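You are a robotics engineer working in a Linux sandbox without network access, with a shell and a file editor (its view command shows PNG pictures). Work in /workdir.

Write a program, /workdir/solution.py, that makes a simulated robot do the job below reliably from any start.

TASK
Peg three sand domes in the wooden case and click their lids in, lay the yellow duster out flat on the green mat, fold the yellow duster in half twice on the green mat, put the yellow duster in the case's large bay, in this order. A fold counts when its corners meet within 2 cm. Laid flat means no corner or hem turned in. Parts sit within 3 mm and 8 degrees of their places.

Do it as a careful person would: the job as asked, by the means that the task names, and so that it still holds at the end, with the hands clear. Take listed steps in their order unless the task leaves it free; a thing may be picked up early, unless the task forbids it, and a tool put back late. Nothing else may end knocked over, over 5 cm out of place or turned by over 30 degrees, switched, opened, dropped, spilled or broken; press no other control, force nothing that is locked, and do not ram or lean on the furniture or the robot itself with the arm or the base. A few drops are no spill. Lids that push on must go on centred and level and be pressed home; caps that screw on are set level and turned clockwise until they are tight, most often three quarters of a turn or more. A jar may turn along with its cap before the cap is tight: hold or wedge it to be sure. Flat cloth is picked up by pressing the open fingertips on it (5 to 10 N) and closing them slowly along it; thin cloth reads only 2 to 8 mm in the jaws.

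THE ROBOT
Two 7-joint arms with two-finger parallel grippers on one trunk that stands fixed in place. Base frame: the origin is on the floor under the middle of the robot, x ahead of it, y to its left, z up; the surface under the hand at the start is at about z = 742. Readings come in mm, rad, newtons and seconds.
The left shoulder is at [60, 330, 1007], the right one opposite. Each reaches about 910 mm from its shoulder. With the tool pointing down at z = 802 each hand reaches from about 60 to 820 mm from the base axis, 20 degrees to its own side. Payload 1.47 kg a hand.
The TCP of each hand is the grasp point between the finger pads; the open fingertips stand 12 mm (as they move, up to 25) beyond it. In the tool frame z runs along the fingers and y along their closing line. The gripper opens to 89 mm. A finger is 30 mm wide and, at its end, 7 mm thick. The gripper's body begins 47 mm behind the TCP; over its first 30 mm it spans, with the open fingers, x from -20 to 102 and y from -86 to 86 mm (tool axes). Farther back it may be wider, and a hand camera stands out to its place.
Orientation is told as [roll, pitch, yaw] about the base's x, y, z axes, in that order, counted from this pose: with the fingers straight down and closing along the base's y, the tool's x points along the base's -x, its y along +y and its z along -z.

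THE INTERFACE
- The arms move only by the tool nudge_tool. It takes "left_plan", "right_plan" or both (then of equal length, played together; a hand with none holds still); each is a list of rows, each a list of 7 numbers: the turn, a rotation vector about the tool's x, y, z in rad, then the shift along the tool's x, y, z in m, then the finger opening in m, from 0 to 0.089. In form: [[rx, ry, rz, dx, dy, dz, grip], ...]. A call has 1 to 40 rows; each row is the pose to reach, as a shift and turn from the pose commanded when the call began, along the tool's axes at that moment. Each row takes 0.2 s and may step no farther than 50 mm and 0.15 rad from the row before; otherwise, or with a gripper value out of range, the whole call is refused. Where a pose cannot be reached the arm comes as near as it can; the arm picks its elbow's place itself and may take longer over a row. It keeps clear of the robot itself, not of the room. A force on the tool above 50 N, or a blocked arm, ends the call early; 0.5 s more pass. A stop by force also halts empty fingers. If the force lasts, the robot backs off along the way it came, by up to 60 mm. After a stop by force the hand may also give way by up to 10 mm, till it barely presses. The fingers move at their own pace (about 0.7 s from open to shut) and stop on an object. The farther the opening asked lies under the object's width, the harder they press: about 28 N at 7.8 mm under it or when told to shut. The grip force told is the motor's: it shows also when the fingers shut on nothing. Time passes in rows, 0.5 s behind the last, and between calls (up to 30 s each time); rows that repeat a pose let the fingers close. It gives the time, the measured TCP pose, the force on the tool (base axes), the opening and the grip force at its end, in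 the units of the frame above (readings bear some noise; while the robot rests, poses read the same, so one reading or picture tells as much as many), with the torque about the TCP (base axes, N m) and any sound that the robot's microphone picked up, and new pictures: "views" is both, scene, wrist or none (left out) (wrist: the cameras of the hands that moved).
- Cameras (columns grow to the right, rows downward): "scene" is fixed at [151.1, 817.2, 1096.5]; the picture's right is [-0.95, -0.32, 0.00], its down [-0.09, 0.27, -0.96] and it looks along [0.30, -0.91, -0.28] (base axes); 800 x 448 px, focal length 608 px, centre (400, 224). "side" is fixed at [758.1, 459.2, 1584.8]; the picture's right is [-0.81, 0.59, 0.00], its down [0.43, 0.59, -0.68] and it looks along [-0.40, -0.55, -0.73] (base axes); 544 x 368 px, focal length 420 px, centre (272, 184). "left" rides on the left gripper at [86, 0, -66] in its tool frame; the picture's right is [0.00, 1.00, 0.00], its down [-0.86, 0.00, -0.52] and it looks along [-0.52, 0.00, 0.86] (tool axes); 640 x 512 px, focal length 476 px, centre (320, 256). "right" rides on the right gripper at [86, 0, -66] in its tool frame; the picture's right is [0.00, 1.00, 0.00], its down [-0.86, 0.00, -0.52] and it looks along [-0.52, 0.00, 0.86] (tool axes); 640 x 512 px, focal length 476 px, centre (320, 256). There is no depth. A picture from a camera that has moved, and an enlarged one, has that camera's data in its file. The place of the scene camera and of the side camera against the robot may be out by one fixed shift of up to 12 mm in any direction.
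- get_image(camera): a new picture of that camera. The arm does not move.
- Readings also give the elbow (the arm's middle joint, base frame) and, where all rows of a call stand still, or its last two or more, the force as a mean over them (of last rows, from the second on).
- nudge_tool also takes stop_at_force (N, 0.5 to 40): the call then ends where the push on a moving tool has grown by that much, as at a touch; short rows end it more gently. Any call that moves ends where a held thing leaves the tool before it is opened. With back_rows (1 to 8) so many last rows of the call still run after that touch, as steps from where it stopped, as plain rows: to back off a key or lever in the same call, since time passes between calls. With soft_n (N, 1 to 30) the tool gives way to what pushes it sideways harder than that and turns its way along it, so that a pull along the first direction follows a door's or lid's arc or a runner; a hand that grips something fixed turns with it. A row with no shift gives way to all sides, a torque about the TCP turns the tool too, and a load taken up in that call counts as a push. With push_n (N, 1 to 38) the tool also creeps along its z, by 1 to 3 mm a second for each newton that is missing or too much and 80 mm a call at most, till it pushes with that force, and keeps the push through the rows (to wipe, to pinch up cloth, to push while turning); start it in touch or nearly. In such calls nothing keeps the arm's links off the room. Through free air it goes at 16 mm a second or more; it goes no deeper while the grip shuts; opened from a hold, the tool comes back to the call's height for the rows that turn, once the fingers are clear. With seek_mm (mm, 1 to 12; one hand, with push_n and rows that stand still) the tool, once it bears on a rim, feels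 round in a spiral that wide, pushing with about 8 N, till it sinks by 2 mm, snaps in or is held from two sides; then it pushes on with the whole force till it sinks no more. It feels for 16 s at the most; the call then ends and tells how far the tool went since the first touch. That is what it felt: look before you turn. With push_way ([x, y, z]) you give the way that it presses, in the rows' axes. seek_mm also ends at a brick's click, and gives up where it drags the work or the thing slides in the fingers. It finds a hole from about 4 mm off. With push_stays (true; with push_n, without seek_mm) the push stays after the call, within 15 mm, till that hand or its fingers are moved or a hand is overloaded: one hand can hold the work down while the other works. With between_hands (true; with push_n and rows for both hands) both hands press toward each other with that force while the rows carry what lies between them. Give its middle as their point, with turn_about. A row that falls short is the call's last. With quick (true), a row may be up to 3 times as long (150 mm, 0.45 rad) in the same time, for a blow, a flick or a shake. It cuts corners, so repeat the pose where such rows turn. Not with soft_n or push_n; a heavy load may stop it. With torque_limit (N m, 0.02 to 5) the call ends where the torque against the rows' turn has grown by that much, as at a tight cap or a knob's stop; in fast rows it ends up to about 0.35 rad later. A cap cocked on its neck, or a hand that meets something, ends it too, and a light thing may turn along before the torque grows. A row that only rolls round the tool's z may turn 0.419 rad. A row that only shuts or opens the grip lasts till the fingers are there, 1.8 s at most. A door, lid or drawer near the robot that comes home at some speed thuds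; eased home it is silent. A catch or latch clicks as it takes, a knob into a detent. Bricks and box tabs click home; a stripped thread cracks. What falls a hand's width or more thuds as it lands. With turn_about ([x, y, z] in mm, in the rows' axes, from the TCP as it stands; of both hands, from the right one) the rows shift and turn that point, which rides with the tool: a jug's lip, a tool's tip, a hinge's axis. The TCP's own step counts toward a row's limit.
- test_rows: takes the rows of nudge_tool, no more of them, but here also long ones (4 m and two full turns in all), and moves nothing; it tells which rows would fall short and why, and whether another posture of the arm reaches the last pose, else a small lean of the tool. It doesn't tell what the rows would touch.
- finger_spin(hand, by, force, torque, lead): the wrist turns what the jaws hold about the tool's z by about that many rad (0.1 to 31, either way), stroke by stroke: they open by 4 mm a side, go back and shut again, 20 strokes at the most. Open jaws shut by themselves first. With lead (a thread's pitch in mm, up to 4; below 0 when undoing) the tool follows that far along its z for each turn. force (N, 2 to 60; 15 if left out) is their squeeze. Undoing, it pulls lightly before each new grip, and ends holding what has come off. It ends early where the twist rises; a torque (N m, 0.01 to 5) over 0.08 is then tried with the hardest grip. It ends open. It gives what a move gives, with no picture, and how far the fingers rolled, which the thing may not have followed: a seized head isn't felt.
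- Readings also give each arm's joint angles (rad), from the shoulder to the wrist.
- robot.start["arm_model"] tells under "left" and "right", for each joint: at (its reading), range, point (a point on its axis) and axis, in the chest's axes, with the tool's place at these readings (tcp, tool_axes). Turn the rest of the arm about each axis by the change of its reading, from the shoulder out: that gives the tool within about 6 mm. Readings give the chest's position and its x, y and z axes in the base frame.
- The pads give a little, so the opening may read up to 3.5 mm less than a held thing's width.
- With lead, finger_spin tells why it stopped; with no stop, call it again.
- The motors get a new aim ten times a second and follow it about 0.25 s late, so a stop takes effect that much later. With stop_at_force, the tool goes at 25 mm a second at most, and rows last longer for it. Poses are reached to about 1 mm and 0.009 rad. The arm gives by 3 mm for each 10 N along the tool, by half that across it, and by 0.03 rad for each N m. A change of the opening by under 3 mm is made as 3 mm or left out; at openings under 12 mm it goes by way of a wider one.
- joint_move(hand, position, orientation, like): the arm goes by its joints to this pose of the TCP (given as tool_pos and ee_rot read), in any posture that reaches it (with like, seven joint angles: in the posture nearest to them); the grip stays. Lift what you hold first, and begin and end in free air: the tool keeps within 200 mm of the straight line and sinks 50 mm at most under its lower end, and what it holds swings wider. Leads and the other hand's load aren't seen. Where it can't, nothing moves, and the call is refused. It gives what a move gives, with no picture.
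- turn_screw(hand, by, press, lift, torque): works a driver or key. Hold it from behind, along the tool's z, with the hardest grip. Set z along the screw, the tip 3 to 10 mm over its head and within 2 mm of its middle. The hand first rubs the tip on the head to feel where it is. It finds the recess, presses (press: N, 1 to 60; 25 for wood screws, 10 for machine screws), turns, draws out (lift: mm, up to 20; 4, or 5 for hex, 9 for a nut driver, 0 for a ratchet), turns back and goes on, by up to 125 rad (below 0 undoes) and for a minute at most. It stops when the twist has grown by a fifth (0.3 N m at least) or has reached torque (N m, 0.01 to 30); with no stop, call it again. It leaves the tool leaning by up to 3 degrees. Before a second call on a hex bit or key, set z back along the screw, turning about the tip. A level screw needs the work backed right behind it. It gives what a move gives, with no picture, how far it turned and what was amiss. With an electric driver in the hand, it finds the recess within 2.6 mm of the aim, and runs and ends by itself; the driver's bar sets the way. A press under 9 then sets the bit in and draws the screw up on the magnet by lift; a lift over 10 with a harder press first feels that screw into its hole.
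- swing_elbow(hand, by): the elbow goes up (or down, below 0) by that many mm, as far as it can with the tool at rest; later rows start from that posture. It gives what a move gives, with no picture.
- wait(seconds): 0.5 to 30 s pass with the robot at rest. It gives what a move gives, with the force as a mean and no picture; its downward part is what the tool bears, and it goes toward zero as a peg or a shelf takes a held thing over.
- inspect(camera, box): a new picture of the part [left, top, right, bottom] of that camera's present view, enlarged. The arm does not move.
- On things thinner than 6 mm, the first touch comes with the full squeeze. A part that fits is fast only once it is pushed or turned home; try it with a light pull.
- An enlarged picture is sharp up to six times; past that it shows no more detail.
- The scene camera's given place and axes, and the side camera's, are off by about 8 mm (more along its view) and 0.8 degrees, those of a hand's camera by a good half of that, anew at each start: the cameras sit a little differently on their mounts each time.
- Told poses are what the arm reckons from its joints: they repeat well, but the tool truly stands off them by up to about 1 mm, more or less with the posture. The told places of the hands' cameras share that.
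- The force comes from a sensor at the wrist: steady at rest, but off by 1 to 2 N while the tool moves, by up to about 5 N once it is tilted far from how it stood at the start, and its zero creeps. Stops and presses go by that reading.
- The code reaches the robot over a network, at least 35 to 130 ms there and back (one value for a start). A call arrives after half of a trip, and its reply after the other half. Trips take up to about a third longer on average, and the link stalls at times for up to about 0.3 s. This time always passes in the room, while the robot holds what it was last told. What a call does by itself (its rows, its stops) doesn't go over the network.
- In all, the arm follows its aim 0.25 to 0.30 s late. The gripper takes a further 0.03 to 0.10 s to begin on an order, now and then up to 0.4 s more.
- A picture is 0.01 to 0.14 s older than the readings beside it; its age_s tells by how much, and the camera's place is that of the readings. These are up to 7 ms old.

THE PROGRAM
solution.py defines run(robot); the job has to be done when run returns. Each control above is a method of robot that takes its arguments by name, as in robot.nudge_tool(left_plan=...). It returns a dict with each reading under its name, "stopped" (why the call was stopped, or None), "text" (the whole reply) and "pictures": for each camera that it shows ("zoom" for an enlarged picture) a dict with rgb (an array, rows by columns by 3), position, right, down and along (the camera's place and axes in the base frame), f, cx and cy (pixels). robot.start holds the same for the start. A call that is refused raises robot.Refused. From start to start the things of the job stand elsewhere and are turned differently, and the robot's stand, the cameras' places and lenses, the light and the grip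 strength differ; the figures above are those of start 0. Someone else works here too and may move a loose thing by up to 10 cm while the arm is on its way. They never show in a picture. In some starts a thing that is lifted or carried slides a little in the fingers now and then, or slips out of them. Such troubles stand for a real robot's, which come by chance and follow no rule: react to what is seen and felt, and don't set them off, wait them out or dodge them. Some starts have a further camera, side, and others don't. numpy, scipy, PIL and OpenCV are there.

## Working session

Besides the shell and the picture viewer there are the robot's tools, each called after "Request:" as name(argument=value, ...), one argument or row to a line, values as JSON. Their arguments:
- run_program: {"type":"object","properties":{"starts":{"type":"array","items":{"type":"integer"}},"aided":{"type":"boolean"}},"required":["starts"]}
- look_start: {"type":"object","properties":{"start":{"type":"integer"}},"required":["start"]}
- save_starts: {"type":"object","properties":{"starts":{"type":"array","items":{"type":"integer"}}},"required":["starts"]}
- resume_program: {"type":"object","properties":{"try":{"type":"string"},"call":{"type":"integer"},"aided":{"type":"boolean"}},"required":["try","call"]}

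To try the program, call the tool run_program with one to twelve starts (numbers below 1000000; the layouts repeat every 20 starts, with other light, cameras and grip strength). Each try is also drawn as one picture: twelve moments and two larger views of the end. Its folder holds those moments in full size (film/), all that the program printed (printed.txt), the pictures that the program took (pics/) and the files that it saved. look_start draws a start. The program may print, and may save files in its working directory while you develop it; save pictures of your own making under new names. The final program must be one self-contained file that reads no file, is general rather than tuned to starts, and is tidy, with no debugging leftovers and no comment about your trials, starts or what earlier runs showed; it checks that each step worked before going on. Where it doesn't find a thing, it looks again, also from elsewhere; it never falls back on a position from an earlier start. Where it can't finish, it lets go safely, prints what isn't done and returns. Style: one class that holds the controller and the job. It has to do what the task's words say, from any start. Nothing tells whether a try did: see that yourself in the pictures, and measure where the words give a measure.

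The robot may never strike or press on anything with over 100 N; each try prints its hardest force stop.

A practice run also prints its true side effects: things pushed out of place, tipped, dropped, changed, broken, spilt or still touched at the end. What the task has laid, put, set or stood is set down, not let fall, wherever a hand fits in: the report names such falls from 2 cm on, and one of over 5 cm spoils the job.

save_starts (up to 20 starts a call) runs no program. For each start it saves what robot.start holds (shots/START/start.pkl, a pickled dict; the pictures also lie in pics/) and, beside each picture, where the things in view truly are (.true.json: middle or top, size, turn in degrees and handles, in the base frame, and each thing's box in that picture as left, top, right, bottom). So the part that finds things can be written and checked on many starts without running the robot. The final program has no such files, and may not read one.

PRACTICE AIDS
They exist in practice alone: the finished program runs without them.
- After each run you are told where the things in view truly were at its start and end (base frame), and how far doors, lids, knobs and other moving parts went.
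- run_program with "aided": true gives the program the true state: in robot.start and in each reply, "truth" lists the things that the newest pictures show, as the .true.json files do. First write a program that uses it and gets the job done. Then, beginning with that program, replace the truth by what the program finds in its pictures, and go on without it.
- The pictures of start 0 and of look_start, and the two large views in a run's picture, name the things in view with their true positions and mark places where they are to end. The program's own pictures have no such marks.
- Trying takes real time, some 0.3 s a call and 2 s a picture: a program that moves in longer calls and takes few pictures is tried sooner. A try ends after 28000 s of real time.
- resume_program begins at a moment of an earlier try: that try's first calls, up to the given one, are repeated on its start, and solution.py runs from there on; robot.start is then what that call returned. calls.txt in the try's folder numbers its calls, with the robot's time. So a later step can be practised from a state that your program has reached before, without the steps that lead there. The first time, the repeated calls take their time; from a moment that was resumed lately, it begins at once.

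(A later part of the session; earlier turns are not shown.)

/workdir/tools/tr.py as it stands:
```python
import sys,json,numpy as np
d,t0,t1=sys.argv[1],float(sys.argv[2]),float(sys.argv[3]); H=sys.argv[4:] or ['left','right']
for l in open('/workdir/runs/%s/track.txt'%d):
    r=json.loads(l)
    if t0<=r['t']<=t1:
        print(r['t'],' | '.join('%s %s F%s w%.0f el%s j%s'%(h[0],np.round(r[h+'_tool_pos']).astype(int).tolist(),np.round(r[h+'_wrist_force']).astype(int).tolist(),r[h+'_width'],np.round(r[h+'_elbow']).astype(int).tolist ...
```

Request:
run_program(
  starts=[161,163,165,166,167,169,170,171,172,174,177,178],
  aided=true,
)

```text
start 161: the program ran to its end; ended at 1351 s after 807 calls; force stops 0; side effects: none; picture: runs/060_start161/film.png
truly, at the start (base frame, mm): collared sand dome middle [277.0, 323.0, 765.0], turned 115.0 degrees; collared sand dome middle [351.0, 274.0, 768.0], turned -93.0 degrees; collared sand dome middle [413.0, 213.0, 768.0], turned 176.0 degrees; cast lid middle [313.0, 218.0, 756.0], turned 22.0 degrees; cast lid middle [354.0, 230.0, 756.0], turned -62.0 degrees; cast lid middle [468.0, 299.0, 748.0], turned 117.0 degrees; yellow duster middle [547.0, -329.0, 764.0], its own corners [[528.0, -359.0, 743.0], [423.0, -359.0, 753.0], [534.0, -307.0, 789.0], [677.0, -332.0, 743.0]], 23% lying open; green mat top [591.0, 10.0, 742.0], turned -90.0 degrees; case's large bay top [427.0, 50.0, 748.0], turned -90.0 degrees; wooden case middle [390.0, 50.0, 754.0], turned -90.0 degrees; dome board middle [350.0, 250.0, 746.0], turned -93.0 degrees
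truly, at the end (base frame, mm): collared sand dome middle [278.0, -18.0, 766.0], turned -173.0 degrees; collared sand dome middle [278.0, 50.0, 766.0], turned -54.0 degrees; collared sand dome middle [278.0, 117.0, 766.0], turned -169.0 degrees; cast lid middle [278.0, 117.0, 785.0], turned 45.0 degrees; cast lid middle [278.0, 50.0, 785.0], turned -45.0 degrees; cast lid middle [278.0, -18.0, 785.0], turned 104.0 degrees; yellow duster middle [480.0, -304.0, 744.0], its own corners [[328.0, -138.0, 743.0], [305.0, -445.0, 751.0], [633.0, -473.0, 743.0], [649.0, -167.0, 760.0]], 98% lying open; green mat top [591.0, 10.0, 742.0], turned -90.0 degrees; case's large bay top [427.0, 50.0, 748.0], turned -90.0 degrees; wooden case middle [390.0, 50.0, 754.0], turned -90.0 degrees; dome board middle [350.0, 250.0, 746.0], turned -93.0 degrees
real 4599

start 163: the program ran to its end; ended at 1351 s after 803 calls; force stops 0; side effects: duster is still touched; picture: runs/060_start163/film.png
truly, at the start (base frame, mm): collared sand dome middle [300.0, 387.0, 768.0], turned -23.0 degrees; collared sand dome middle [461.0, 329.0, 768.0], turned 34.0 degrees; collared sand dome middle [462.0, 416.0, 765.0], turned -151.0 degrees; cast lid middle [333.0, 292.0, 756.0], turned 151.0 degrees; cast lid middle [381.0, 327.0, 756.0], turned 108.0 degrees; cast lid middle [244.0, 340.0, 748.0], turned 178.0 degrees; yellow duster middle [509.0, -168.0, 767.0], its own corners [[488.0, -177.0, 743.0], [392.0, -188.0, 764.0], [631.0, -206.0, 763.0], [620.0, -197.0, 743.0]], 22% lying open; green mat top [592.0, 110.0, 742.0], turned -90.0 degrees; case's large bay top [427.0, 150.0, 748.0], turned -90.0 degrees; wooden case middle [390.0, 150.0, 754.0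], turned -90.0 degrees; dome board middle [376.0, 345.0, 746.0], turned -88.0 degrees
truly, at the end (base frame, mm): collared sand dome middle [278.0, 218.0, 766.0], turned -33.0 degrees; collared sand dome middle [278.0, 150.0, 766.0], turned 85.0 degrees; collared sand dome middle [278.0, 82.0, 766.0], turned 137.0 degrees; cast lid middle [278.0, 150.0, 785.0], turned 165.0 degrees; cast lid middle [278.0, 218.0, 785.0], turned 107.0 degrees; cast lid middle [278.0, 82.0, 785.0], turned 170.0 degrees; yellow duster middle [438.0, -196.0, 748.0], its own corners [[403.0, -216.0, 757.0], [593.0, -131.0, 742.0], [385.0, -26.0, 748.0], [423.0, -192.0, 745.0]], 48% lying open; green mat top [592.0, 110.0, 742.0], turned -90.0 degrees; case's large bay top [427.0, 150.0, 748.0], turned -90.0 degrees; wooden case middle [390.0, 150.0, 754.0], turned -90.0 degrees; dome board middle [376.0, 345.0, 746.0], turned -88.0 degrees
real 4891

start 165: the program ran to its end; ended at 1352 s after 802 calls; force stops 0; side effects: none; picture: runs/060_start165/film.png
truly, at the start (base frame, mm): collared sand dome middle [361.0, 405.0, 768.0], turned 87.0 degrees; collared sand dome middle [435.0, 383.0, 768.0], turned -93.0 degrees; collared sand dome middle [551.0, 392.0, 765.0], turned -152.0 degrees; cast lid middle [428.0, 290.0, 748.0], turned -68.0 degrees; cast lid middle [481.0, 289.0, 748.0], turned -16.0 degrees; cast lid middle [552.0, 339.0, 748.0], turned 91.0 degrees; yellow duster middle [568.0, -235.0, 763.0], its own corners [[549.0, -263.0, 743.0], [436.0, -246.0, 748.0], [679.0, -235.0, 760.0], [686.0, -261.0, 744.0]], 24% lying open; green mat top [691.0, 110.0, 742.0], turned -90.0 degrees; case's large bay top [527.0, 150.0, 748.0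], turned -90.0 degrees; wooden case middle [490.0, 150.0, 754.0], turned -90.0 degrees; dome board middle [432.0, 392.0, 746.0], turned -107.0 degrees
truly, at the end (base frame, mm): collared sand dome middle [378.0, 150.0, 766.0], turned 78.0 degrees; collared sand dome middle [378.0, 82.0, 766.0], turned 174.0 degrees; collared sand dome middle [378.0, 218.0, 766.0], turned -159.0 degrees; cast lid middle [378.0, 218.0, 785.0], turned 42.0 degrees; cast lid middle [378.0, 150.0, 785.0], turned 57.0 degrees; cast lid middle [378.0, 82.0, 785.0], turned 92.0 degrees; yellow duster middle [524.0, -116.0, 748.0], its own corners [[602.0, -36.0, 743.0], [588.0, -85.0, 767.0], [593.0, -35.0, 761.0], [602.0, -34.0, 752.0]], 27% lying open; green mat top [691.0, 110.0, 742.0], turned -90.0 degrees; case's large bay top [527.0, 150.0, 748.0], turned -90.0 degrees; wooden case middle [490.0, 150.0, 754.0], turned -90.0 degrees; dome board middle [432.0, 392.0, 746.0], turned -107.0 degrees
real 4324

start 166: the program ran to its end; ended at 1352 s after 776 calls; force stops 0; side effects: duster is still touched; picture: runs/060_start166/film.png
truly, at the start (base frame, mm): collared sand dome middle [291.0, 217.0, 765.0], turned -77.0 degrees; collared sand dome middle [404.0, 271.0, 765.0], turned -145.0 degrees; collared sand dome middle [472.0, 227.0, 768.0], turned -88.0 degrees; cast lid middle [310.0, 173.0, 756.0], turned 99.0 degrees; cast lid middle [364.0, 158.0, 756.0], turned 11.0 degrees; cast lid middle [473.0, 169.0, 756.0], turned -38.0 degrees; yellow duster middle [587.0, -358.0, 763.0], its own corners [[587.0, -390.0, 743.0], [489.0, -436.0, 747.0], [576.0, -362.0, 795.0], [721.0, -345.0, 743.0]], 26% lying open; green mat top [642.0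, -40.0, 742.0], turned -90.0 degrees; case's large bay top [477.0, 0.0, 748.0], turned -90.0 degrees; dome board middle [404.0, 201.0, 746.0], turned -88.0 degrees; wooden case middle [440.0, 0.0, 754.0], turned -90.0 degrees
truly, at the end (base frame, mm): collared sand dome middle [328.0, -68.0, 766.0], turned -49.0 degrees; collared sand dome middle [328.0, 68.0, 766.0], turned -132.0 degrees; collared sand dome middle [328.0, 0.0, 766.0], turned -84.0 degrees; cast lid middle [328.0, -68.0, 785.0], turned 138.0 degrees; cast lid middle [328.0, 0.0, 785.0], turned 37.0 degrees; cast lid middle [328.0, 68.0, 785.0], turned -10.0 degrees; yellow duster middle [490.0, -305.0, 757.0], its own corners [[547.0, -406.0, 747.0], [413.0, -329.0, 743.0], [516.0, -321.0, 743.0], [613.0, -211.0, 754.0]], 33% lying open; green mat top [642.0, -40.0, 742.0], turned -90.0 degrees; case's large bay top [477.0, 0.0, 748.0], turned -90.0 degrees; dome board middle [404.0, 201.0, 746.0], turned -88.0 degrees; wooden case middle [440.0, 0.0, 754.0], turned -90.0 degrees
real 5265

start 167: the program ran to its end; ended at 1351 s after 756 calls; force stops 0; side effects: none; picture: runs/060_start167/film.png
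truly, at the start (base frame, mm): collared sand dome middle [330.0, 351.0, 766.0], turned 127.0 degrees; collared sand dome middle [435.0, 337.0, 768.0], turned -83.0 degrees; collared sand dome middle [502.0, 345.0, 768.0], turned -83.0 degrees; cast lid middle [443.0, 287.0, 756.0], turned -38.0 degrees; cast lid middle [385.0, 239.0, 748.0], turned 68.0 degrees; cast lid middle [488.0, 271.0, 756.0], turned 146.0 degrees; yellow duster middle [572.0, -232.0, 767.0], its own corners [[560.0, -264.0, 743.0], [462.0, -276.0, 752.0], [550.0, -240.0, 800.0], [705.0, -206.0, 743.0]], 23% lying open; green mat top [641.0, 60.0, 742.0], turned -90.0 degrees; case's large bay top [477.0, 100.0, 748.0], turned -90.0 degrees; wooden case middle [440.0, 100.0, 754.0], turned -90.0 degrees; dome board middle [437.0, 313.0, 746.0], turned -83.0 degrees
truly, at the end (base frame, mm): collared sand dome middle [328.0, 32.0, 766.0], turned 121.0 degrees; collared sand dome middle [328.0, 100.0, 766.0], turned -82.0 degrees; collared sand dome middle [328.0, 168.0, 766.0], turned -83.0 degrees; cast lid middle [328.0, 168.0, 785.0], turned -30.0 degrees; cast lid middle [328.0, 32.0, 785.0], turned 150.0 degrees; cast lid middle [328.0, 100.0, 785.0], turned 149.0 degrees; yellow duster middle [462.0, -172.0, 745.0], its own corners [[317.0, -72.0, 748.0], [605.0, -138.0, 743.0], [625.0, -123.0, 744.0], [349.0, -69.0, 745.0]], 50% lying open; green mat top [641.0, 60.0, 742.0], turned -90.0 degrees; case's large bay top [477.0, 100.0, 748.0], turned -90.0 degrees; wooden case middle [440.0, 100.0, 754.0], turned -90.0 degrees; dome board middle [437.0, 313.0, 746.0], turned -83.0 degrees
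real 4166

start 169: the program ran to its end; ended at 1350 s after 788 calls; force stops 0; side effects: none; picture: runs/060_start169/film.png
truly, at the start (base frame, mm): collared sand dome middle [247.0, 399.0, 765.0], turned -72.0 degrees; collared sand dome middle [387.0, 418.0, 765.0], turned 94.0 degrees; collared sand dome middle [452.0, 333.0, 768.0], turned 135.0 degrees; cast lid middle [241.0, 308.0, 748.0], turned -22.0 degrees; cast lid middle [382.0, 355.0, 756.0], turned -175.0 degrees; cast lid middle [305.0, 360.0, 756.0], turned -171.0 degrees; yellow duster middle [525.0, -189.0, 764.0], its own corners [[491.0, -193.0, 743.0], [405.0, -155.0, 761.0], [576.0, -142.0, 785.0], [635.0, -256.0, 743.0]], 25% lying open; green mat top [592.0, 110.0, 742.0], turned -90.0 degrees; case's large bay top [427.0, 150.0, 748.0], turned -90.0 degrees; wooden case middle [390.0, 150.0, 754.0], turned -90.0 degrees; dome board middle [355.0, 350.0, 746.0], turned -90.0 degrees
truly, at the end (base frame, mm): collared sand dome middle [278.0, 82.0, 766.0], turned -71.0 degrees; collared sand dome middle [278.0, 150.0, 766.0], turned 29.0 degrees; collared sand dome middle [278.0, 218.0, 766.0], turned 73.0 degrees; cast lid middle [278.0, 82.0, 785.0], turned -19.0 degrees; cast lid middle [278.0, 150.0, 785.0], turned -179.0 degrees; cast lid middle [278.0, 218.0, 785.0], turned -177.0 degrees; yellow duster middle [406.0, -205.0, 750.0], its own corners [[374.0, -66.0, 755.0], [501.0, -331.0, 743.0], [457.0, -320.0, 748.0], [350.0, -70.0, 750.0]], 38% lying open; green mat top [592.0, 110.0, 742.0], turned -90.0 degrees; case's large bay top [427.0, 150.0, 748.0], turned -90.0 degrees; dome board middle [355.0, 350.0, 746.0], turned -90.0 degrees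; wooden case middle [390.0, 150.0, 754.0], turned -90.0 degrees
real 5032

start 170: the program ran to its end; ended at 1351 s after 803 calls; force stops 0; side effects: duster is still touched; picture: runs/060_start170/film.png
truly, at the start (base frame, mm): collared sand dome middle [356.0, 420.0, 765.0], turned -86.0 degrees; collared sand dome middle [420.0, 390.0, 768.0], turned -152.0 degrees; collared sand dome middle [495.0, 363.0, 768.0], turned -95.0 degrees; cast lid middle [519.0, 317.0, 756.0], turned 47.0 degrees; cast lid middle [393.0, 318.0, 756.0], turned 170.0 degrees; cast lid middle [458.0, 290.0, 756.0], turned 87.0 degrees; yellow duster middle [649.0, -226.0, 763.0], its own corners [[624.0, -245.0, 743.0], [529.0, -251.0, 743.0], [751.0, -256.0, 787.0], [768.0, -246.0, 743.0]], 26% lying open; green mat top [691.0, 110.0, 742.0], turned -90.0 degrees; case's large bay top [527.0, 150.0, 748.0], turned -90.0 degrees; wooden case middle [490.0, 150.0, 754.0], turned -90.0 degrees; dome board middle [425.0, 344.0, 746.0], turned -95.0 degrees
truly, at the end (base frame, mm): collared sand dome middle [376.0, 103.0, 766.0], turned -177.0 degrees; collared sand dome middle [377.0, 171.0, 766.0], turned -180.0 degrees; collared sand dome middle [378.0, 239.0, 766.0], turned -101.0 degrees; cast lid middle [376.0, 103.0, 785.0], turned 48.0 degrees; cast lid middle [378.0, 239.0, 785.0], turned 168.0 degrees; cast lid middle [377.0, 171.0, 785.0], turned 92.0 degrees; yellow duster middle [544.0, -177.0, 745.0], its own corners [[698.0, -102.0, 745.0], [387.0, -109.0, 743.0], [390.0, -89.0, 744.0], [673.0, -111.0, 754.0]], 49% lying open; green mat top [691.0, 110.0, 742.0], turned -90.0 degrees; case's large bay top [526.0, 169.0, 748.0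], turned -91.0 degrees; wooden case middle [489.0, 170.0, 754.0], turned -91.0 degrees
real 3672

start 171: the program ran to its end; ended at 959 s after 595 calls; force stops 0; side effects: none; picture: runs/060_start171/film.png
truly, at the start (base frame, mm): collared sand dome middle [433.0, 450.0, 765.0], turned 34.0 degrees; collared sand dome middle [548.0, 441.0, 768.0], turned -93.0 degrees; collared sand dome middle [615.0, 465.0, 768.0], turned 93.0 degrees; cast lid middle [524.0, 385.0, 756.0], turned 25.0 degrees; cast lid middle [542.0, 339.0, 748.0], turned -48.0 degrees; cast lid middle [438.0, 399.0, 749.0], turned 108.0 degrees; yellow duster middle [601.0, -155.0, 763.0], its own corners [[566.0, -184.0, 743.0], [510.0, -121.0, 755.0], [673.0, -129.0, 764.0], [690.0, -229.0, 743.0]], 21% lying open; green mat top [741.0, 160.0, 742.0], turned -90.0 degrees; case's large bay top [577.0, 200.0, 748.0], turned -90.0 degrees; wooden case middle [540.0, 200.0, 754.0], turned -90.0 degrees; dome board middle [546.0, 417.0, 746.0], turned -93.0 degrees
truly, at the end (base frame, mm): collared sand dome middle [428.0, 132.0, 766.0], turned 0.0 degrees; collared sand dome middle [428.0, 200.0, 766.0], turned -104.0 degrees; collared sand dome middle [428.0, 268.0, 766.0], turned 87.0 degrees; cast lid middle [428.0, 268.0, 785.0], turned 19.0 degrees; cast lid middle [428.0, 132.0, 785.0], turned 33.0 degrees; cast lid middle [428.0, 200.0, 785.0], turned -108.0 degrees; yellow duster middle [579.0, 208.0, 755.0], its own corners [[671.0, 256.0, 763.0], [666.0, 272.0, 750.0], [630.0, 264.0, 750.0], [658.0, 276.0, 757.0]], 25% lying open; green mat top [741.0, 160.0, 742.0], turned -90.0 degrees; case's large bay top [577.0, 200.0, 748.0], turned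 -90.0 degrees; dome board middle [556.0, 417.0, 746.0], turned -93.0 degrees; wooden case middle [540.0, 200.0, 754.0], turned -90.0 degrees
real 2726

start 172: the program ran to its end; ended at 726 s after 467 calls; force stops 0; side effects: none; picture: runs/060_start172/film.png
truly, at the start (base frame, mm): collared sand dome middle [248.0, 396.0, 768.0], turned 69.0 degrees; collared sand dome middle [337.0, 372.0, 768.0], turned -97.0 degrees; collared sand dome middle [453.0, 380.0, 765.0], turned -165.0 degrees; cast lid middle [243.0, 313.0, 756.0], turned 6.0 degrees; cast lid middle [286.0, 344.0, 756.0], turned 179.0 degrees; cast lid middle [420.0, 288.0, 756.0], turned 125.0 degrees; yellow duster middle [449.0, -225.0, 766.0], its own corners [[423.0, -237.0, 743.0], [344.0, -265.0, 766.0], [508.0, -204.0, 778.0], [586.0, -217.0, 743.0]], 25% lying open; green mat top [592.0, 110.0, 742.0], turned -90.0 degrees; case's large bay top [427.0, 150.0, 748.0], turned -90.0 degrees; wooden case middle [390.0, 150.0, 754.0], turned -90.0 degrees; dome board middle [334.0, 349.0, 746.0], turned -97.0 degrees
truly, at the end (base frame, mm): collared sand dome middle [280.0, 218.0, 766.0], turned 34.0 degrees; collared sand dome middle [279.0, 82.0, 766.0], turned -108.0 degrees; collared sand dome middle [280.0, 150.0, 766.0], turned -172.0 degrees; cast lid middle [243.0, 313.0, 756.0], turned 6.0 degrees; cast lid middle [285.0, 344.0, 756.0], turned 179.0 degrees; cast lid middle [420.0, 288.0, 756.0], turned 125.0 degrees; yellow duster middle [449.0, -225.0, 766.0], its own corners [[423.0, -237.0, 743.0], [344.0, -265.0, 766.0], [508.0, -204.0, 778.0], [586.0, -217.0, 743.0]], 25% lying open; green mat top [592.0, 110.0, 742.0], turned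 -90.0 degrees; case's large bay top [428.0, 150.0, 748.0], turned -90.0 degrees; dome board middle [334.0, 349.0, 746.0], turned -97.0 degrees; wooden case middle [391.0, 150.0, 754.0], turned -90.0 degrees
real 1399

start 174: the program ran to its end; ended at 1352 s after 745 calls; force stops 0; side effects: duster is still touched; picture: runs/060_start174/film.png
truly, at the start (base frame, mm): collared sand dome middle [322.0, 415.0, 768.0], turned 32.0 degrees; collared sand dome middle [407.0, 455.0, 768.0], turned -103.0 degrees; collared sand dome middle [477.0, 461.0, 768.0], turned -165.0 degrees; cast lid middle [353.0, 362.0, 756.0], turned -76.0 degrees; cast lid middle [437.0, 394.0, 756.0], turned -95.0 degrees; cast lid middle [384.0, 370.0, 756.0], turned 140.0 degrees; yellow duster middle [510.0, -151.0, 764.0], its own corners [[468.0, -159.0, 743.0], [391.0, -103.0, 759.0], [561.0, -107.0, 791.0], [617.0, -221.0, 743.0]], 20% lying open; green mat top [642.0, 160.0, 742.0], turned -90.0 degrees; case's large bay top [477.0, 200.0, 748.0], turned -90.0 degrees; wooden case middle [440.0, 200.0, 754.0], turned -90.0 degrees; dome board middle [411.0, 412.0, 746.0], turned -76.0 degrees
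truly, at the end (base frame, mm): collared sand dome middle [328.0, 132.0, 766.0], turned -30.0 degrees; collared sand dome middle [328.0, 268.0, 766.0], turned -77.0 degrees; collared sand dome middle [328.0, 200.0, 766.0], turned -154.0 degrees; cast lid middle [328.0, 132.0, 785.0], turned -81.0 degrees; cast lid middle [328.0, 200.0, 785.0], turned -102.0 degrees; cast lid middle [328.0, 268.0, 785.0], turned 135.0 degrees; yellow duster middle [564.0, -153.0, 746.0], its own corners [[402.0, -314.0, 743.0], [420.0, -25.0, 743.0], [727.0, -45.0, 743.0], [723.0, -260.0, 743.0]], 88% lying open; green mat top [642.0, 160.0, 742.0], turned -90.0 degrees; case's large bay top [477.0, 200.0, 748.0], turned -90.0 degrees; wooden case middle [440.0, 200.0, 754.0], turned -90.0 degrees
real 4827

start 177: the program ran to its end; ended at 1351 s after 827 calls; force stops 0; side effects: none; picture: runs/060_start177/film.png
truly, at the start (base frame, mm): collared sand dome middle [401.0, 206.0, 768.0], turned -102.0 degrees; collared sand dome middle [411.0, 279.0, 768.0], turned -171.0 degrees; collared sand dome middle [523.0, 274.0, 768.0], turned -90.0 degrees; cast lid middle [342.0, 291.0, 748.0], turned 9.0 degrees; cast lid middle [463.0, 187.0, 749.0], turned 22.0 degrees; cast lid middle [578.0, 213.0, 748.0], turned 147.0 degrees; yellow duster middle [635.0, -267.0, 762.0], its own corners [[630.0, -280.0, 743.0], [534.0, -301.0, 754.0], [596.0, -285.0, 786.0], [775.0, -266.0, 743.0]], 26% lying open; green mat top [691.0, 10.0, 742.0], turned -90.0 degrees; case's large bay top [527.0, 50.0, 748.0], turned -90.0 degrees; wooden case middle [490.0, 50.0, 754.0], turned -90.0 degrees; dome board middle [455.0, 250.0, 746.0], turned -90.0 degrees
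truly, at the end (base frame, mm): collared sand dome middle [378.0, -18.0, 766.0], turned -129.0 degrees; collared sand dome middle [378.0, 50.0, 766.0], turned 167.0 degrees; collared sand dome middle [378.0, 117.0, 766.0], turned -81.0 degrees; cast lid middle [378.0, -18.0, 785.0], turned 11.0 degrees; cast lid middle [378.0, 117.0, 785.0], turned 78.0 degrees; cast lid middle [378.0, 50.0, 785.0], turned 146.0 degrees; yellow duster middle [475.0, -211.0, 747.0], its own corners [[550.0, -139.0, 754.0], [541.0, -128.0, 743.0], [549.0, -129.0, 745.0], [553.0, -139.0, 748.0]], 26% lying open; green mat top [691.0, 10.0, 742.0], turned -90.0 degrees; case's large bay top [527.0, 50.0, 748.0], turned -90.0 degrees; wooden case middle [490.0, 50.0, 754.0], turned -90.0 degrees; dome board middle [457.0, 282.0, 746.0], turned -92.0 degrees
real 4076

start 178: the program ran to its end; ended at 999 s after 599 calls; force stops 0; side effects: none; picture: runs/060_start178/film.png
truly, at the start (base frame, mm): collared sand dome middle [399.0, 456.0, 765.0], turned -59.0 degrees; collared sand dome middle [609.0, 467.0, 765.0], turned -2.0 degrees; collared sand dome middle [622.0, 389.0, 765.0], turned -3.0 degrees; cast lid middle [505.0, 428.0, 756.0], turned -121.0 degrees; cast lid middle [411.0, 362.0, 756.0], turned 144.0 degrees; cast lid middle [529.0, 362.0, 756.0], turned 41.0 degrees; yellow duster middle [659.0, -152.0, 763.0], its own corners [[630.0, -166.0, 743.0], [532.0, -184.0, 762.0], [629.0, -158.0, 798.0], [790.0, -129.0, 743.0]], 24% lying open; green mat top [741.0, 160.0, 742.0], turned -90.0 degrees; case's large bay top [577.0, 200.0, 748.0], turned -90.0 degrees; dome board middle [508.0, 406.0, 746.0], turned -94.0 degrees; wooden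 case middle [540.0, 200.0, 754.0], turned -90.0 degrees
truly, at the end (base frame, mm): collared sand dome middle [428.0, 132.0, 766.0], turned -76.0 degrees; collared sand dome middle [428.0, 200.0, 766.0], turned -52.0 degrees; collared sand dome middle [428.0, 268.0, 766.0], turned -10.0 degrees; cast lid middle [428.0, 268.0, 785.0], turned -133.0 degrees; cast lid middle [428.0, 132.0, 785.0], turned 141.0 degrees; cast lid middle [428.0, 200.0, 785.0], turned 34.0 degrees; yellow duster middle [653.0, -142.0, 744.0], its own corners [[460.0, -260.0, 743.0], [564.0, -11.0, 743.0], [795.0, -16.0, 743.0], [788.0, -324.0, 745.0]], 91% lying open; green mat top [741.0, 160.0, 742.0], turned -90.0 degrees; case's large bay top [577.0, 200.0, 748.0], turned -90.0 degrees; dome board middle [509.0, 406.0, 746.0], turned -94.0 degrees; wooden case middle [540.0, 200.0, 754.0], turned -90.0 degrees
real 2595
```

```bash
cd /workdir; for d in runs/060_*; do echo "== $d"; grep "STEP\|TROUBLE\|FLAT\|FINISHED\|Not done\|Error\|RELAY\|MISS astride\|STOPPED" $d/log.txt | cut -c1-70 | sed 's/STEP find.*//; s/STEP peg.*//; s/STEP click.*/lids/; s/STEP flatten.*/cloth/' | tr -s ' ' | tr '\n' ';'; echo; done
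```

```text
== runs/060_start161
 0.0 ; 22.9 ; 157.7 lids; 297.5 cloth; 458.9 FLAT; 536.0 TROUBLE! the duster's corners do not meet; 576.3 STOPPED stopped in row 2 (right hand): the held thing left the ; 601.9 STOPPED stopped in row 3 (right hand): the held thing left the ; 601.9 TROUBLE stopped in row 3 (right hand): the held thing left the ; 645.5 FLAT; 755.6 STOPPED stopped in row 6 (right hand): the held thing left the ; 898.7 FINISHED; if r['t'] > self.mode.get('limit', 1e9): raise KeyError('time limi;KeyError: 'time limit';
== runs/060_start163
 0.0 ; 23.0 ; 150.0 lids; 298.5 cloth; 516.3 FLAT; 598.3 TROUBLE! a layer slipped; 744.0 FLAT; 792.9 TROUBLE! the duster's corners do not meet; 843.2 FLAT; 880.1 TROUBLE! the duster's corners do not meet;1099.9 FLAT;1269.8 TROUBLE! the duster's corners do not meet; if r['t'] > self.mode.get('limit', 1e9): raise KeyError('time limi;KeyError: 'time limit';
== runs/060_start165
 0.0 ; 23.9 ; 50.1 STOPPED stopped in row 6 (left hand): the held thing left the t; 50.1 TROUBLE stopped in row 6 (left hand): the held thing left the t; 166.2 STOPPED stopped in row 4 (left hand): the held thing left the t; 166.2 TROUBLE stopped in row 4 (left hand): the held thing left the t; 201.4 TROUBLE the dome or its place is not where it should be; 241.4 TROUBLE the dome or its place is not where it should be; 398.4 lids; 544.7 cloth; 706.5 FLAT; 759.4 TROUBLE! the duster's corners do not meet; 833.1 FLAT;1037.1 TROUBLE! the duster's corners do not meet;1212.4 FLAT; if r['t'] > self.mode.get('limit', 1e9): raise KeyError('time limi;KeyError: 'time limit';
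== runs/060_start166
 0.0 ; 19.1 ; 92.2 STOPPED stopped in row 11 (left hand): the held thing left the ; 92.2 TROUBLE stopped in row 11 (left hand): the held thing left the ; 174.2 lids; 305.8 cloth; 465.7 FLAT; 694.9 FINISHED; 979.5 FLAT;1015.8 TROUBLE! the duster's corners do not meet;1261.4 STOPPED stopped in row 3 (right hand): the held thing left the ;1276.6 FLAT;1334.1 TROUBLE! the duster's corners do not meet; if r['t'] > self.mode.get('limit', 1e9): raise KeyError('time limi;KeyError: 'time limit';
== runs/060_start167
 0.0 ; 30.8 ; 161.3 lids; 305.5 cloth; 900.6 STOPPED stopped in row 3 (right hand): the held thing left the ;1274.5 FLAT; if r['t'] > self.mode.get('limit', 1e9): raise KeyError('time limi;KeyError: 'time limit';
== runs/060_start169
 0.0 ; 23.7 ; 155.3 lids; 297.8 cloth; 352.9 STOPPED stopped in row 2 (left hand): the held thing left the t; 485.2 FLAT; 632.0 TROUBLE! the duster's corners do not meet; 971.0 FLAT;1040.8 TROUBLE! the duster's corners do not meet;1093.7 FLAT;1237.1 TROUBLE! the duster's corners do not meet; if r['t'] > self.mode.get('limit', 1e9): raise KeyError('time limi;KeyError: 'time limit';
== runs/060_start170
 0.0 ; 23.5 ; 99.6 STOPPED stopped in row 9 (left hand): the held thing left the t; 99.6 TROUBLE stopped in row 9 (left hand): the held thing left the t; 220.9 lids; 237.5 TROUBLE the fingers met something beside a lid; 257.7 TROUBLE the fingers met something beside a lid; 331.4 TROUBLE the fingers met something beside a lid; 350.7 TROUBLE the fingers met something beside a lid; 370.4 TROUBLE the fingers met something beside a lid; 390.6 TROUBLE the fingers met something beside a lid; 411.0 TROUBLE the fingers met something beside a lid; 431.0 TROUBLE the fingers met something beside a lid; 453.8 TROUBLE the fingers met something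 beside a lid; 473.4 TROUBLE the fingers met something beside a lid; 493.2 TROUBLE the fingers met something beside a lid; 512.7 TROUBLE the fingers met something beside a lid; 533.4 TROUBLE the fingers met something beside a lid; 555.3 TROUBLE the fingers met something beside a lid; 653.5 cloth;1257.7 FLAT;1338.5 STOPPED stopped in row 3 (right hand): the held thing left the ;1342.1 TROUBLE! the duster's corners do not meet; if r['t'] > self.mode.get('limit', 1e9): raise KeyError('time limi;KeyError: 'time limit';
== runs/060_start171
 0.0 ; 21.5 ; 162.0 lids; 370.8 cloth; 553.9 FLAT; 625.9 TROUBLE! the duster's corners do not meet; 724.3 FLAT; 958.9 FINISHED;
== runs/060_start172
 0.0 ; 22.3 ; 104.9 STOPPED stopped in row 11 (left hand): the held thing left the ; 104.9 TROUBLE stopped in row 11 (left hand): the held thing left the ; 283.1 lids; 341.0 TROUBLE the fingers met something beside a lid; 361.6 TROUBLE the fingers met something beside a lid; 382.6 TROUBLE the fingers met something beside a lid; 402.8 TROUBLE the fingers met something beside a lid; 423.9 TROUBLE the fingers met something beside a lid; 445.1 TROUBLE the fingers met something beside a lid; 466.1 TROUBLE the fingers met something beside a lid; 487.2 TROUBLE the fingers met something beside a lid; 509.9 TROUBLE the fingers met something beside a lid; 532.2 TROUBLE the fingers met something beside a lid; 553.0 TROUBLE the fingers met something beside a lid; 574.3 TROUBLE the fingers met something beside a lid; 595.5 TROUBLE the fingers met something beside a lid; 616.4 TROUBLE the fingers met something beside a lid; 636.6 TROUBLE the fingers met something beside a lid; 657.5 TROUBLE the fingers met something beside a lid; 677.2 TROUBLE the fingers met something beside a lid; 699.8 TROUBLE the fingers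 met something beside a lid; 720.8 TROUBLE the fingers met something beside a lid;Not done: click the lids in; flatten, fold and stow the duster (0 of 3; 725.6 FINISHED;
== runs/060_start174
 0.0 ; 22.2 ; 166.1 lids; 306.5 cloth; if r['t'] > self.mode.get('limit', 1e9): raise KeyError('time limi;KeyError: 'time limit';
== runs/060_start177
 0.0 ; 30.6 ; 169.1 lids; 358.1 TROUBLE a lid does not go in; 546.1 cloth; 706.2 STOPPED stopped in row 3 (right hand): the held thing left the ; 723.0 STOPPED stopped in row 3 (right hand): the held thing left the ;1129.6 STOPPED stopped in row 3 (right hand): the held thing left the ;1207.6 FLAT; if r['t'] > self.mode.get('limit', 1e9): raise KeyError('time limi;KeyError: 'time limit';
== runs/060_start178
 0.0 ; 22.1 ; 146.9 lids; 290.2 cloth; 425.3 FLAT; 523.1 TROUBLE! a layer slipped; 698.5 TROUBLE a move was refused: it found no way there; nothing move; 699.3 TROUBLE again a hand fell short of its aim; 700.1 TROUBLE again a hand fell short of its aim; 700.9 TROUBLE again a hand fell short of its aim; 701.7 TROUBLE again a hand fell short of its aim; 704.5 TROUBLE a hand fell short of its aim; 705.5 TROUBLE again a hand fell short of its aim; 706.3 TROUBLE again a hand fell short of its aim; 707.2 TROUBLE again a hand fell short of its aim; 708.1 TROUBLE again a hand fell short of its aim; 724.2 TROUBLE a move was refused: it found no way there; nothing move; 740.4 TROUBLE a move was refused: it found no way there; nothing move; 761.3 TROUBLE a move was refused: it found no way there; nothing move; 762.2 TROUBLE again a hand fell short of its aim; 763.0 TROUBLE again a hand fell short of its aim; 763.8 TROUBLE again a hand fell short of its aim; 764.6 TROUBLE again a hand fell short of its aim; 767.2 TROUBLE a hand fell short of its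 aim; 769.6 TROUBLE again a hand fell short of its aim; 770.4 TROUBLE again a hand fell short of its aim; 771.3 TROUBLE again a hand fell short of its aim; 772.1 TROUBLE again a hand fell short of its aim; 788.2 TROUBLE a move was refused: it found no way there; nothing move; 805.1 TROUBLE a move was refused: it found no way there; nothing move; 824.8 TROUBLE a move was refused: it found no way there; nothing move;Not done: flatten, fold and stow the duster (the duster does not come ; 835.2 FINISHED; 846.7 TROUBLE a move was refused: it found no way there; nothing move; 869.5 TROUBLE a move was refused: it found no way there; nothing move; 870.4 TROUBLE again a hand fell short of its aim; 871.2 TROUBLE again a hand fell short of its aim; 872.0 TROUBLE again a hand fell short of its aim; 872.9 TROUBLE again a hand fell short of its aim; 875.2 TROUBLE a hand fell short of its aim; 876.8 TROUBLE again a hand fell short of its aim; 877.7 TROUBLE again a hand fell short of its aim; 878.5 TROUBLE again a hand fell short of its aim; 879.4 TROUBLE again a hand fell short of its aim; 894.7 TROUBLE a move was refused: it found no way there; nothing move; 911.0 TROUBLE a move was refused: it found no way there; nothing move; 933.6 TROUBLE a move was refused: it found no way there; nothing move; 953.4 TROUBLE a move was refused: it found no way there; nothing move; 971.4 TROUBLE a move was refused: it found no way there; nothing move; 992.5 TROUBLE a move was refused: it found no way there; nothing move;
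```

```bash
cd /workdir; awk '$1>283 && $1<364' runs/060_start172/log.txt | cut -c1-190; python3 tools/tr.py 060_start172 333 342 left | cut -c1-130; echo; awk '$1>220 && $1<260 || $1>535 && $1<580' runs/060_start170/log.txt | grep -v "  line\|held\|slid\|target" | cut -c1-170
```

```text
 283.1 seat [ 0.1 -0.3  0.6] dome [278.4 218.5 766.6] tilt 0.9 az -0.06 match 0.60 score 145 
 283.1 STEP click the lids in
 289.6 OVER case [390.37, 150.79, 0.0] board [333.48, 348.99, -0.12] {'dome': [], 'lid': [[196, 255], [196, 273], [196, 293], [197, 316], [197, 383], [197, 330], [197, 350], [197, 402], [197
 295.3 top lid [198.5 246.1 753.8] tilt 88.5 az -3.14 match 0.35 score 16 true [243.0, 313.0, 756.0] 0
 298.9 both lid [194.8 242.5 746. ] tilt 89.8 az 0.00 match 0.23 score 4 true [243.0, 313.0, 756.0] 0
 301.6 top lid [198.2 261.  754. ] tilt 88.2 az -3.14 match 0.34 score 14 true [243.0, 313.0, 756.0] 0
 304.5 both lid [194.5 262.2 740.3] tilt 89.5 az -0.00 match 0.27 score 41 true [243.0, 313.0, 756.0] 0
 307.3 top lid [195.3 283.3 753.2] tilt 91.4 az -0.00 match 0.42 score 27 true [243.0, 313.0, 756.0] 0
 310.0 both lid [198.2 281.8 737.2] tilt 89.9 az -3.13 match 0.25 score 24 true [243.0, 313.0, 756.0] 0
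 312.6 top lid [198.2 310.2 753.4] tilt 88.4 az -3.14 match 0.38 score 22 true [243.0, 313.0, 756.0] 0
 317.3 both lid [190.  307.5 733.4] tilt 47.1 az -3.14 match 0.09 score 5 true [243.0, 313.0, 756.0] 0
 320.8 top lid [198.1 374.9 754.1] tilt 88.8 az -3.14 match 0.45 score 32 true [243.0, 313.0, 756.0] 0
 323.8 both lid [197.9 374.4 736.6] tilt 89.4 az -3.14 match 0.08 score 1 true [243.0, 313.0, 756.0] 0
 326.5 OVER case [390.76, 147.84, 0.0] board [333.8, 347.35, -0.12] {'dome': [[541, 417]], 'lid': [[421, 284], [242, 312], [284, 344], [195, 311]]}
 331.3 top lid [419.7 287.9 757.1] tilt 1.2 az 1.24 match 0.87 score 115 true [420.0, 288.0, 756.0] 0
 334.0 both lid [419.5 288.  757.4] tilt 1.0 az 1.68 match 0.65 score 181 true [420.0, 288.0, 756.0] 0
 334.0 grasp yaw -3.24 pitch 0.00 0.00 off 0.0 depth 3.7 gap 2.8 cost 0.0 [4 4 4 4 4]
 341.0 TROUBLE the fingers met something beside a lid
 347.6 OVER case [389.91, 148.41, -0.0] board [333.13, 348.34, -0.12] {'dome': [[543, 419]], 'lid': [[421, 285], [241, 314], [284, 346], [271, 61]]}
 351.9 top lid [419.6 288.1 757.1] tilt 1.4 az 1.44 match 0.87 score 115 true [420.0, 288.0, 756.0] 0
 354.7 both lid [419.4 288.2 757.2] tilt 1.0 az 1.76 match 0.64 score 179 true [420.0, 288.0, 756.0] 0
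 354.7 grasp yaw -3.24 pitch 0.00 0.00 off 0.0 depth 3.7 gap 2.7 cost 0.0 [4 4 4 4 4]
 361.6 TROUBLE the fingers met something beside a lid
334.0 l [421, 285, 832] F[1, 0, 0] w89 el[78, 330, 1304] j[0.2, -0.1, -0.1, 2.6, -0.0, 0.6, -1.2] []
337.8 l [420, 289, 817] F[1, -1, 0] w22 el[88, 326, 1303] j[0.1, -0.1, 0.0, 2.6, 0.0, 0.6, -0.0] []
338.8 l [419, 289, 809] F[0, 0, 0] w22 el[95, 326, 1303] j[0.1, -0.1, 0.0, 2.6, 0.0, 0.6, -0.0] []
341.0 l [420, 288, 783] F[1, 0, 1] w22 el[119, 324, 1299] j[0.1, 0.0, 0.0, 2.6, 0.0, 0.5, -0.0] ["stopped in row 7 (left hand): th

 220.9 seat [0.2 0.3 0.3] dome [378.6 217.2 766.3] tilt 0.6 az -0.71 match 0.57 score 138 
 220.9 STEP click the lids in
 222.9 OVER case [491.03, 148.95, 0.0] board [425.29, 343.22, -0.08] {'dome': [], 'lid': [[458, 289], [393, 318], [521, 316]]}
 227.4 top lid [457.7 288.6 756.3] tilt 0.6 az 1.92 match 0.85 score 111 true [458.0, 290.0, 756.0] 0
 231.2 both lid [457.7 288.6 756.6] tilt 0.8 az 2.79 match 0.70 score 187 true [458.0, 290.0, 756.0] 0
 231.2 grasp yaw -3.24 pitch 0.00 0.00 off 0.0 depth 3.7 gap 2.8 cost 0.0 [4 4 4 4 4]
 237.5 TROUBLE the fingers met something beside a lid
 242.9 OVER case [490.93, 148.88, 0.0] board [425.19, 343.13, -0.08] {'dome': [], 'lid': [[458, 289], [521, 316], [392, 318]]}
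 247.7 top lid [457.6 288.7 756.5] tilt 0.6 az 1.82 match 0.84 score 110 true [458.0, 290.0, 756.0] 0
 250.6 both lid [457.6 288.8 756.6] tilt 1.0 az 2.02 match 0.69 score 185 true [458.0, 290.0, 756.0] 0
 250.6 grasp yaw -3.24 pitch 0.00 0.00 off 0.0 depth 3.7 gap 2.7 cost 0.0 [4 4 4 4 4]
 257.7 TROUBLE the fingers met something beside a lid
 540.9 OVER case [491.46, 148.61, -0.0] board [425.56, 343.08, -0.08] {'dome': [], 'lid': [[459, 288], [394, 317]]}
 546.2 top lid [457.7 288.8 756.5] tilt 0.6 az 1.12 match 0.87 score 100 true [458.0, 290.0, 756.0] 0
 549.0 both lid [457.5 288.8 756.6] tilt 0.6 az 2.14 match 0.69 score 185 true [458.0, 290.0, 756.0] 0
 549.0 grasp yaw -3.24 pitch 0.00 0.00 off 0.0 depth 3.7 gap 2.8 cost 0.0 [4 4 4 4 4]
 555.3 TROUBLE the fingers met something beside a lid
 561.0 OVER case [491.0, 149.08, 0.0] board [425.14, 343.4, -0.08] {'dome': [], 'lid': [[457, 289], [392, 318]]}
 566.6 top lid [457.5 288.9 756.6] tilt 1.1 az 2.34 match 0.85 score 112 true [458.0, 290.0, 756.0] 0
 569.6 both lid [457.5 288.9 756.3] tilt 1.1 az 1.98 match 0.70 score 186 true [458.0, 290.0, 756.0] 0
 569.6 grasp yaw -3.24 pitch 0.00 0.00 off 0.0 depth 3.7 gap 2.7 cost 0.0 [4 4 4 4 4]
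 578.4 gripped [-0.2 -0.3  0.4] l [457.2, 289.0, 778.3] o[-3.24, 0.01, -0.02] F[-0.3, -0.7, -0.2] w14.4 ff24.2
```

```bash
cd /workdir; for s in 167 174 170 177; do echo "== $s"; grep "ROUND\| DO \|FLAT\|TROUBLE " runs/060_start$s/log.txt | awk '$1>290' | grep -v "fingers met" | sed -E "s/ROUND after (\S+) area ([0-9]+)... (.*blunt', (\[[^]]*\]))?.*/[\1 a\2 \4]/; s/\.0//g" | awk '{$1=""; printf "%s", $0} END {print ""}' | sed 's/ DO//g; s/, /,/g' | cut -c1-2200; done
```

```text
== 167
 [314 a23 [11,12,13,20]] one [inf a27 ] ends [inf a47 ] hem+1 [inf a49 ] hem-1 [52 a85 [23,5,7,9]] 1 [41 a91 [7,2,8,2]] smooth [40 a92 [7,3,5,8]] smooth [44 a91 [6,3,5,5]] hem-1 [31 a92 [8,14,16,5]] 1 [20 a103 [2,1,22,1]] smooth [19 a103 [1,1,21,0]] smooth [95 a70 [24,37,6,10]] hem+1 [19 a97 [21,3,12,0]] 1 [18 a103 [20,1,3,4]] smooth [21 a103 [23,1,3,3]] smooth [20 a103 [22,2,2,3]] -1 [21 a103 [23,1,2,4]] hem-1 [24 a97 [16,4,26,2]] 1 [24 a100 [9,2,26,1]] smooth [22 a100 [9,2,24,1]] smooth [23 a101 [10,2,25,1]] -1 [20 a102 [5,1,22,0]] hem-1 [26 a97 [1,4,28,3]] 1 [21 a104 [3,1,23,3]] smooth [22 a103 [3,1,24,3]] smooth [22 a103 [3,1,24,3]] -1 [21 a104 [2,1,23,2]] hem+1 over [23 a98 [6,6,1,25]] smooth [17 a98 [6,6,1,15]] hem-1 [15 a104 [17,2,2,4]] 1 [15 a104 [17,3,1,4]] smooth [12 a104 [14,3,0,4]] smooth [12 a104 [14,3,1,4]] -1 [13 a105 [15,1,0,4]] hem+1 [15 a103 [17,3,1,6]] 1 [16 a104 [18,3,1,5]] smooth [12 a104 [14,2,1,6]] smooth [14 a104 [16,3,2,5]] -1 [16 a104 [18,1,1,5]] hem-1 [17 a101 [12,6,5,19]] 1 [11 a104 [7,2,2,13]] smooth [9 a104 [8,2,1,11]] smooth [9 a103 [9,2,2,11]] -1 [9 a104 [6,1,2,11]] hem-1 [13 a99 [3,5,15,7]] 1 [11 a104 [2,1,13,3]] smooth [7 a102 [3,0,5,4]] nearer [7 a105 [2,2,9,3]] FLAT
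== 174
 [295 a20 [29,26,5,1]] one [220 a34 [17,23,8,4]] ends [168 a50 [4,10,15,0]] hem+1 [inf a51 ] hem-1 [154 a52 [35,2,0,29]] one [245 a27 [47,11,37,15]] ends [inf a46 ] hem+1 [137 a56 [4,5,21,15]] one [inf a44 ] ends [inf a43 ] hem+1 [164 a48 [10,1,5,26]] one [inf a27 ] ends [154 a44 [31,2,1,4]] hem+1 [154 a44 [44,4,1,1]] one [inf a30 ] ends [inf a40 ] hem+1 [164 a49 [15,10,2,4]] hem+1 [22 a96 [10,13,11,1]] 1 [15 a99 [8,14,17,2]] smooth [12 a102 [8,13,14,2]] smooth [12 a101 [7,14,11,1]] -1 [10 a103 [3,6,12,2]] hem-1 [18 a97 [9,2,16,3]] 1 [16 a102 [2,18,7,9]] smooth [17 a102 [2,19,7,9]] smooth [9 a102 [2,11,6,10]] -1 [11 a104 [1,13,6,5]] hem-1 [14 a100 [5,5,16,3]] 1 [15 a101 [2,4,17,2]] smooth [14 a101 [2,4,16,2]] smooth [13 a101 [3,4,15,3]] -1 [14 a103 [2,2,16,2]] hem-1 over [53 a87 [7,13,5,5]] smooth [58 a83 [3,2,3,13]] hem+1 [26 a95 [25,4,0,10]] 1 [20 a103 [22,3,2,7]] smooth [15 a103 [17,1,2,6]] smooth [79 a74 [8,9,36,3]] hem+1
== 170
 [307 a25 [8,10,8,7]] one [223 a34 [5,1,13,39]] ends [inf a49 ] hem+1 [75 a78 [10,23,4,7]] hem-1 [36 a89 [22,1,5,34]] 1 [51 a92 [13,2,0,42]] smooth [49 a92 [14,1,1,41]] smooth [47 a92 [14,1,0,41]] hem+1 [36 a101 [1,2,38,10]] 1 [25 a101 [1,2,27,12]] smooth [21 a103 [2,1,23,10]] smooth [23 a103 [2,2,25,10]] -1 [21 a104 [2,1,23,2]] hem-1 [13 a104 [15,9,3,3]] 1 [14 a103 [16,8,2,4]] smooth [13 a104 [15,7,1,4]] smooth [14 a104 [16,8,1,3]] -1 [12 a105 [14,2,1,3]] hem+1 [15 a98 [3,2,14,17]] 1 [14 a101 [3,1,9,16]] smooth [14 a101 [3,2,8,16]] smooth [13 a101 [3,2,8,15]] -1 [13 a103 [3,1,7,15]] hem+1 over [54 a86 [5,2,10,10]] smooth [53 a86 [6,2,8,3]] hem-1 [15 a103 [2,2,17,1]] 1 [6 a104 [2,2,0,8]] nearer [7 a105 [4,1,1,9]] FLAT [167 a51 [3,5,4,5]] hem-1
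== 177
 TROUBLE a lid does not go in [300 a26 [9,7,19,15]] one [160 a51 [12,13,18,35]] ends [138 a55 [5,2,2,21]] hem+1 [inf a61 ] hem-1 [62 a83 [12,3,19,1]] 1 [51 a87 [10,2,16,1]] smooth [60 a84 [7,4,17,1]] smooth [42 a89 [6,2,15,2]] hem-1 [49 a86 [2,18,4,16]] 1 [39 a89 [2,9,4,15]] smooth [47 a93 [6,17,3,14]] smooth [48 a93 [5,17,3,14]] hem+1 [11 a104 [4,2,13,3]] 1 [9 a103 [3,1,11,3]] smooth [12 a103 [3,1,14,3]] smooth [15 a103 [3,1,17,3]] -1 [9 a104 [3,1,11,2]] hem-1 [13 a102 [4,4,15,4]] 1 [12 a103 [4,1,14,4]] smooth [11 a103 [4,1,13,4]] smooth [11 a103 [4,1,13,4]] -1 [10 a104 [2,1,12,3]] hem-1 [13 a103 [6,1,15,3]] 1 [10 a104 [4,1,12,1]] smooth [12 a104 [4,2,14,2]] smooth [12 a104 [4,1,14,2]] -1 [11 a105 [3,2,13,3]] hem-1 over [60 a84 [0,14,4,21]] smooth [47 a88 [20,1,14,3]] hem+1 [17 a102 [2,6,19,1]] 1 [11 a105 [2,6,13,2]] smooth [5 a104 [3,5,7,2]] nearer [4 a105 [2,2,6,3]] FLAT
```

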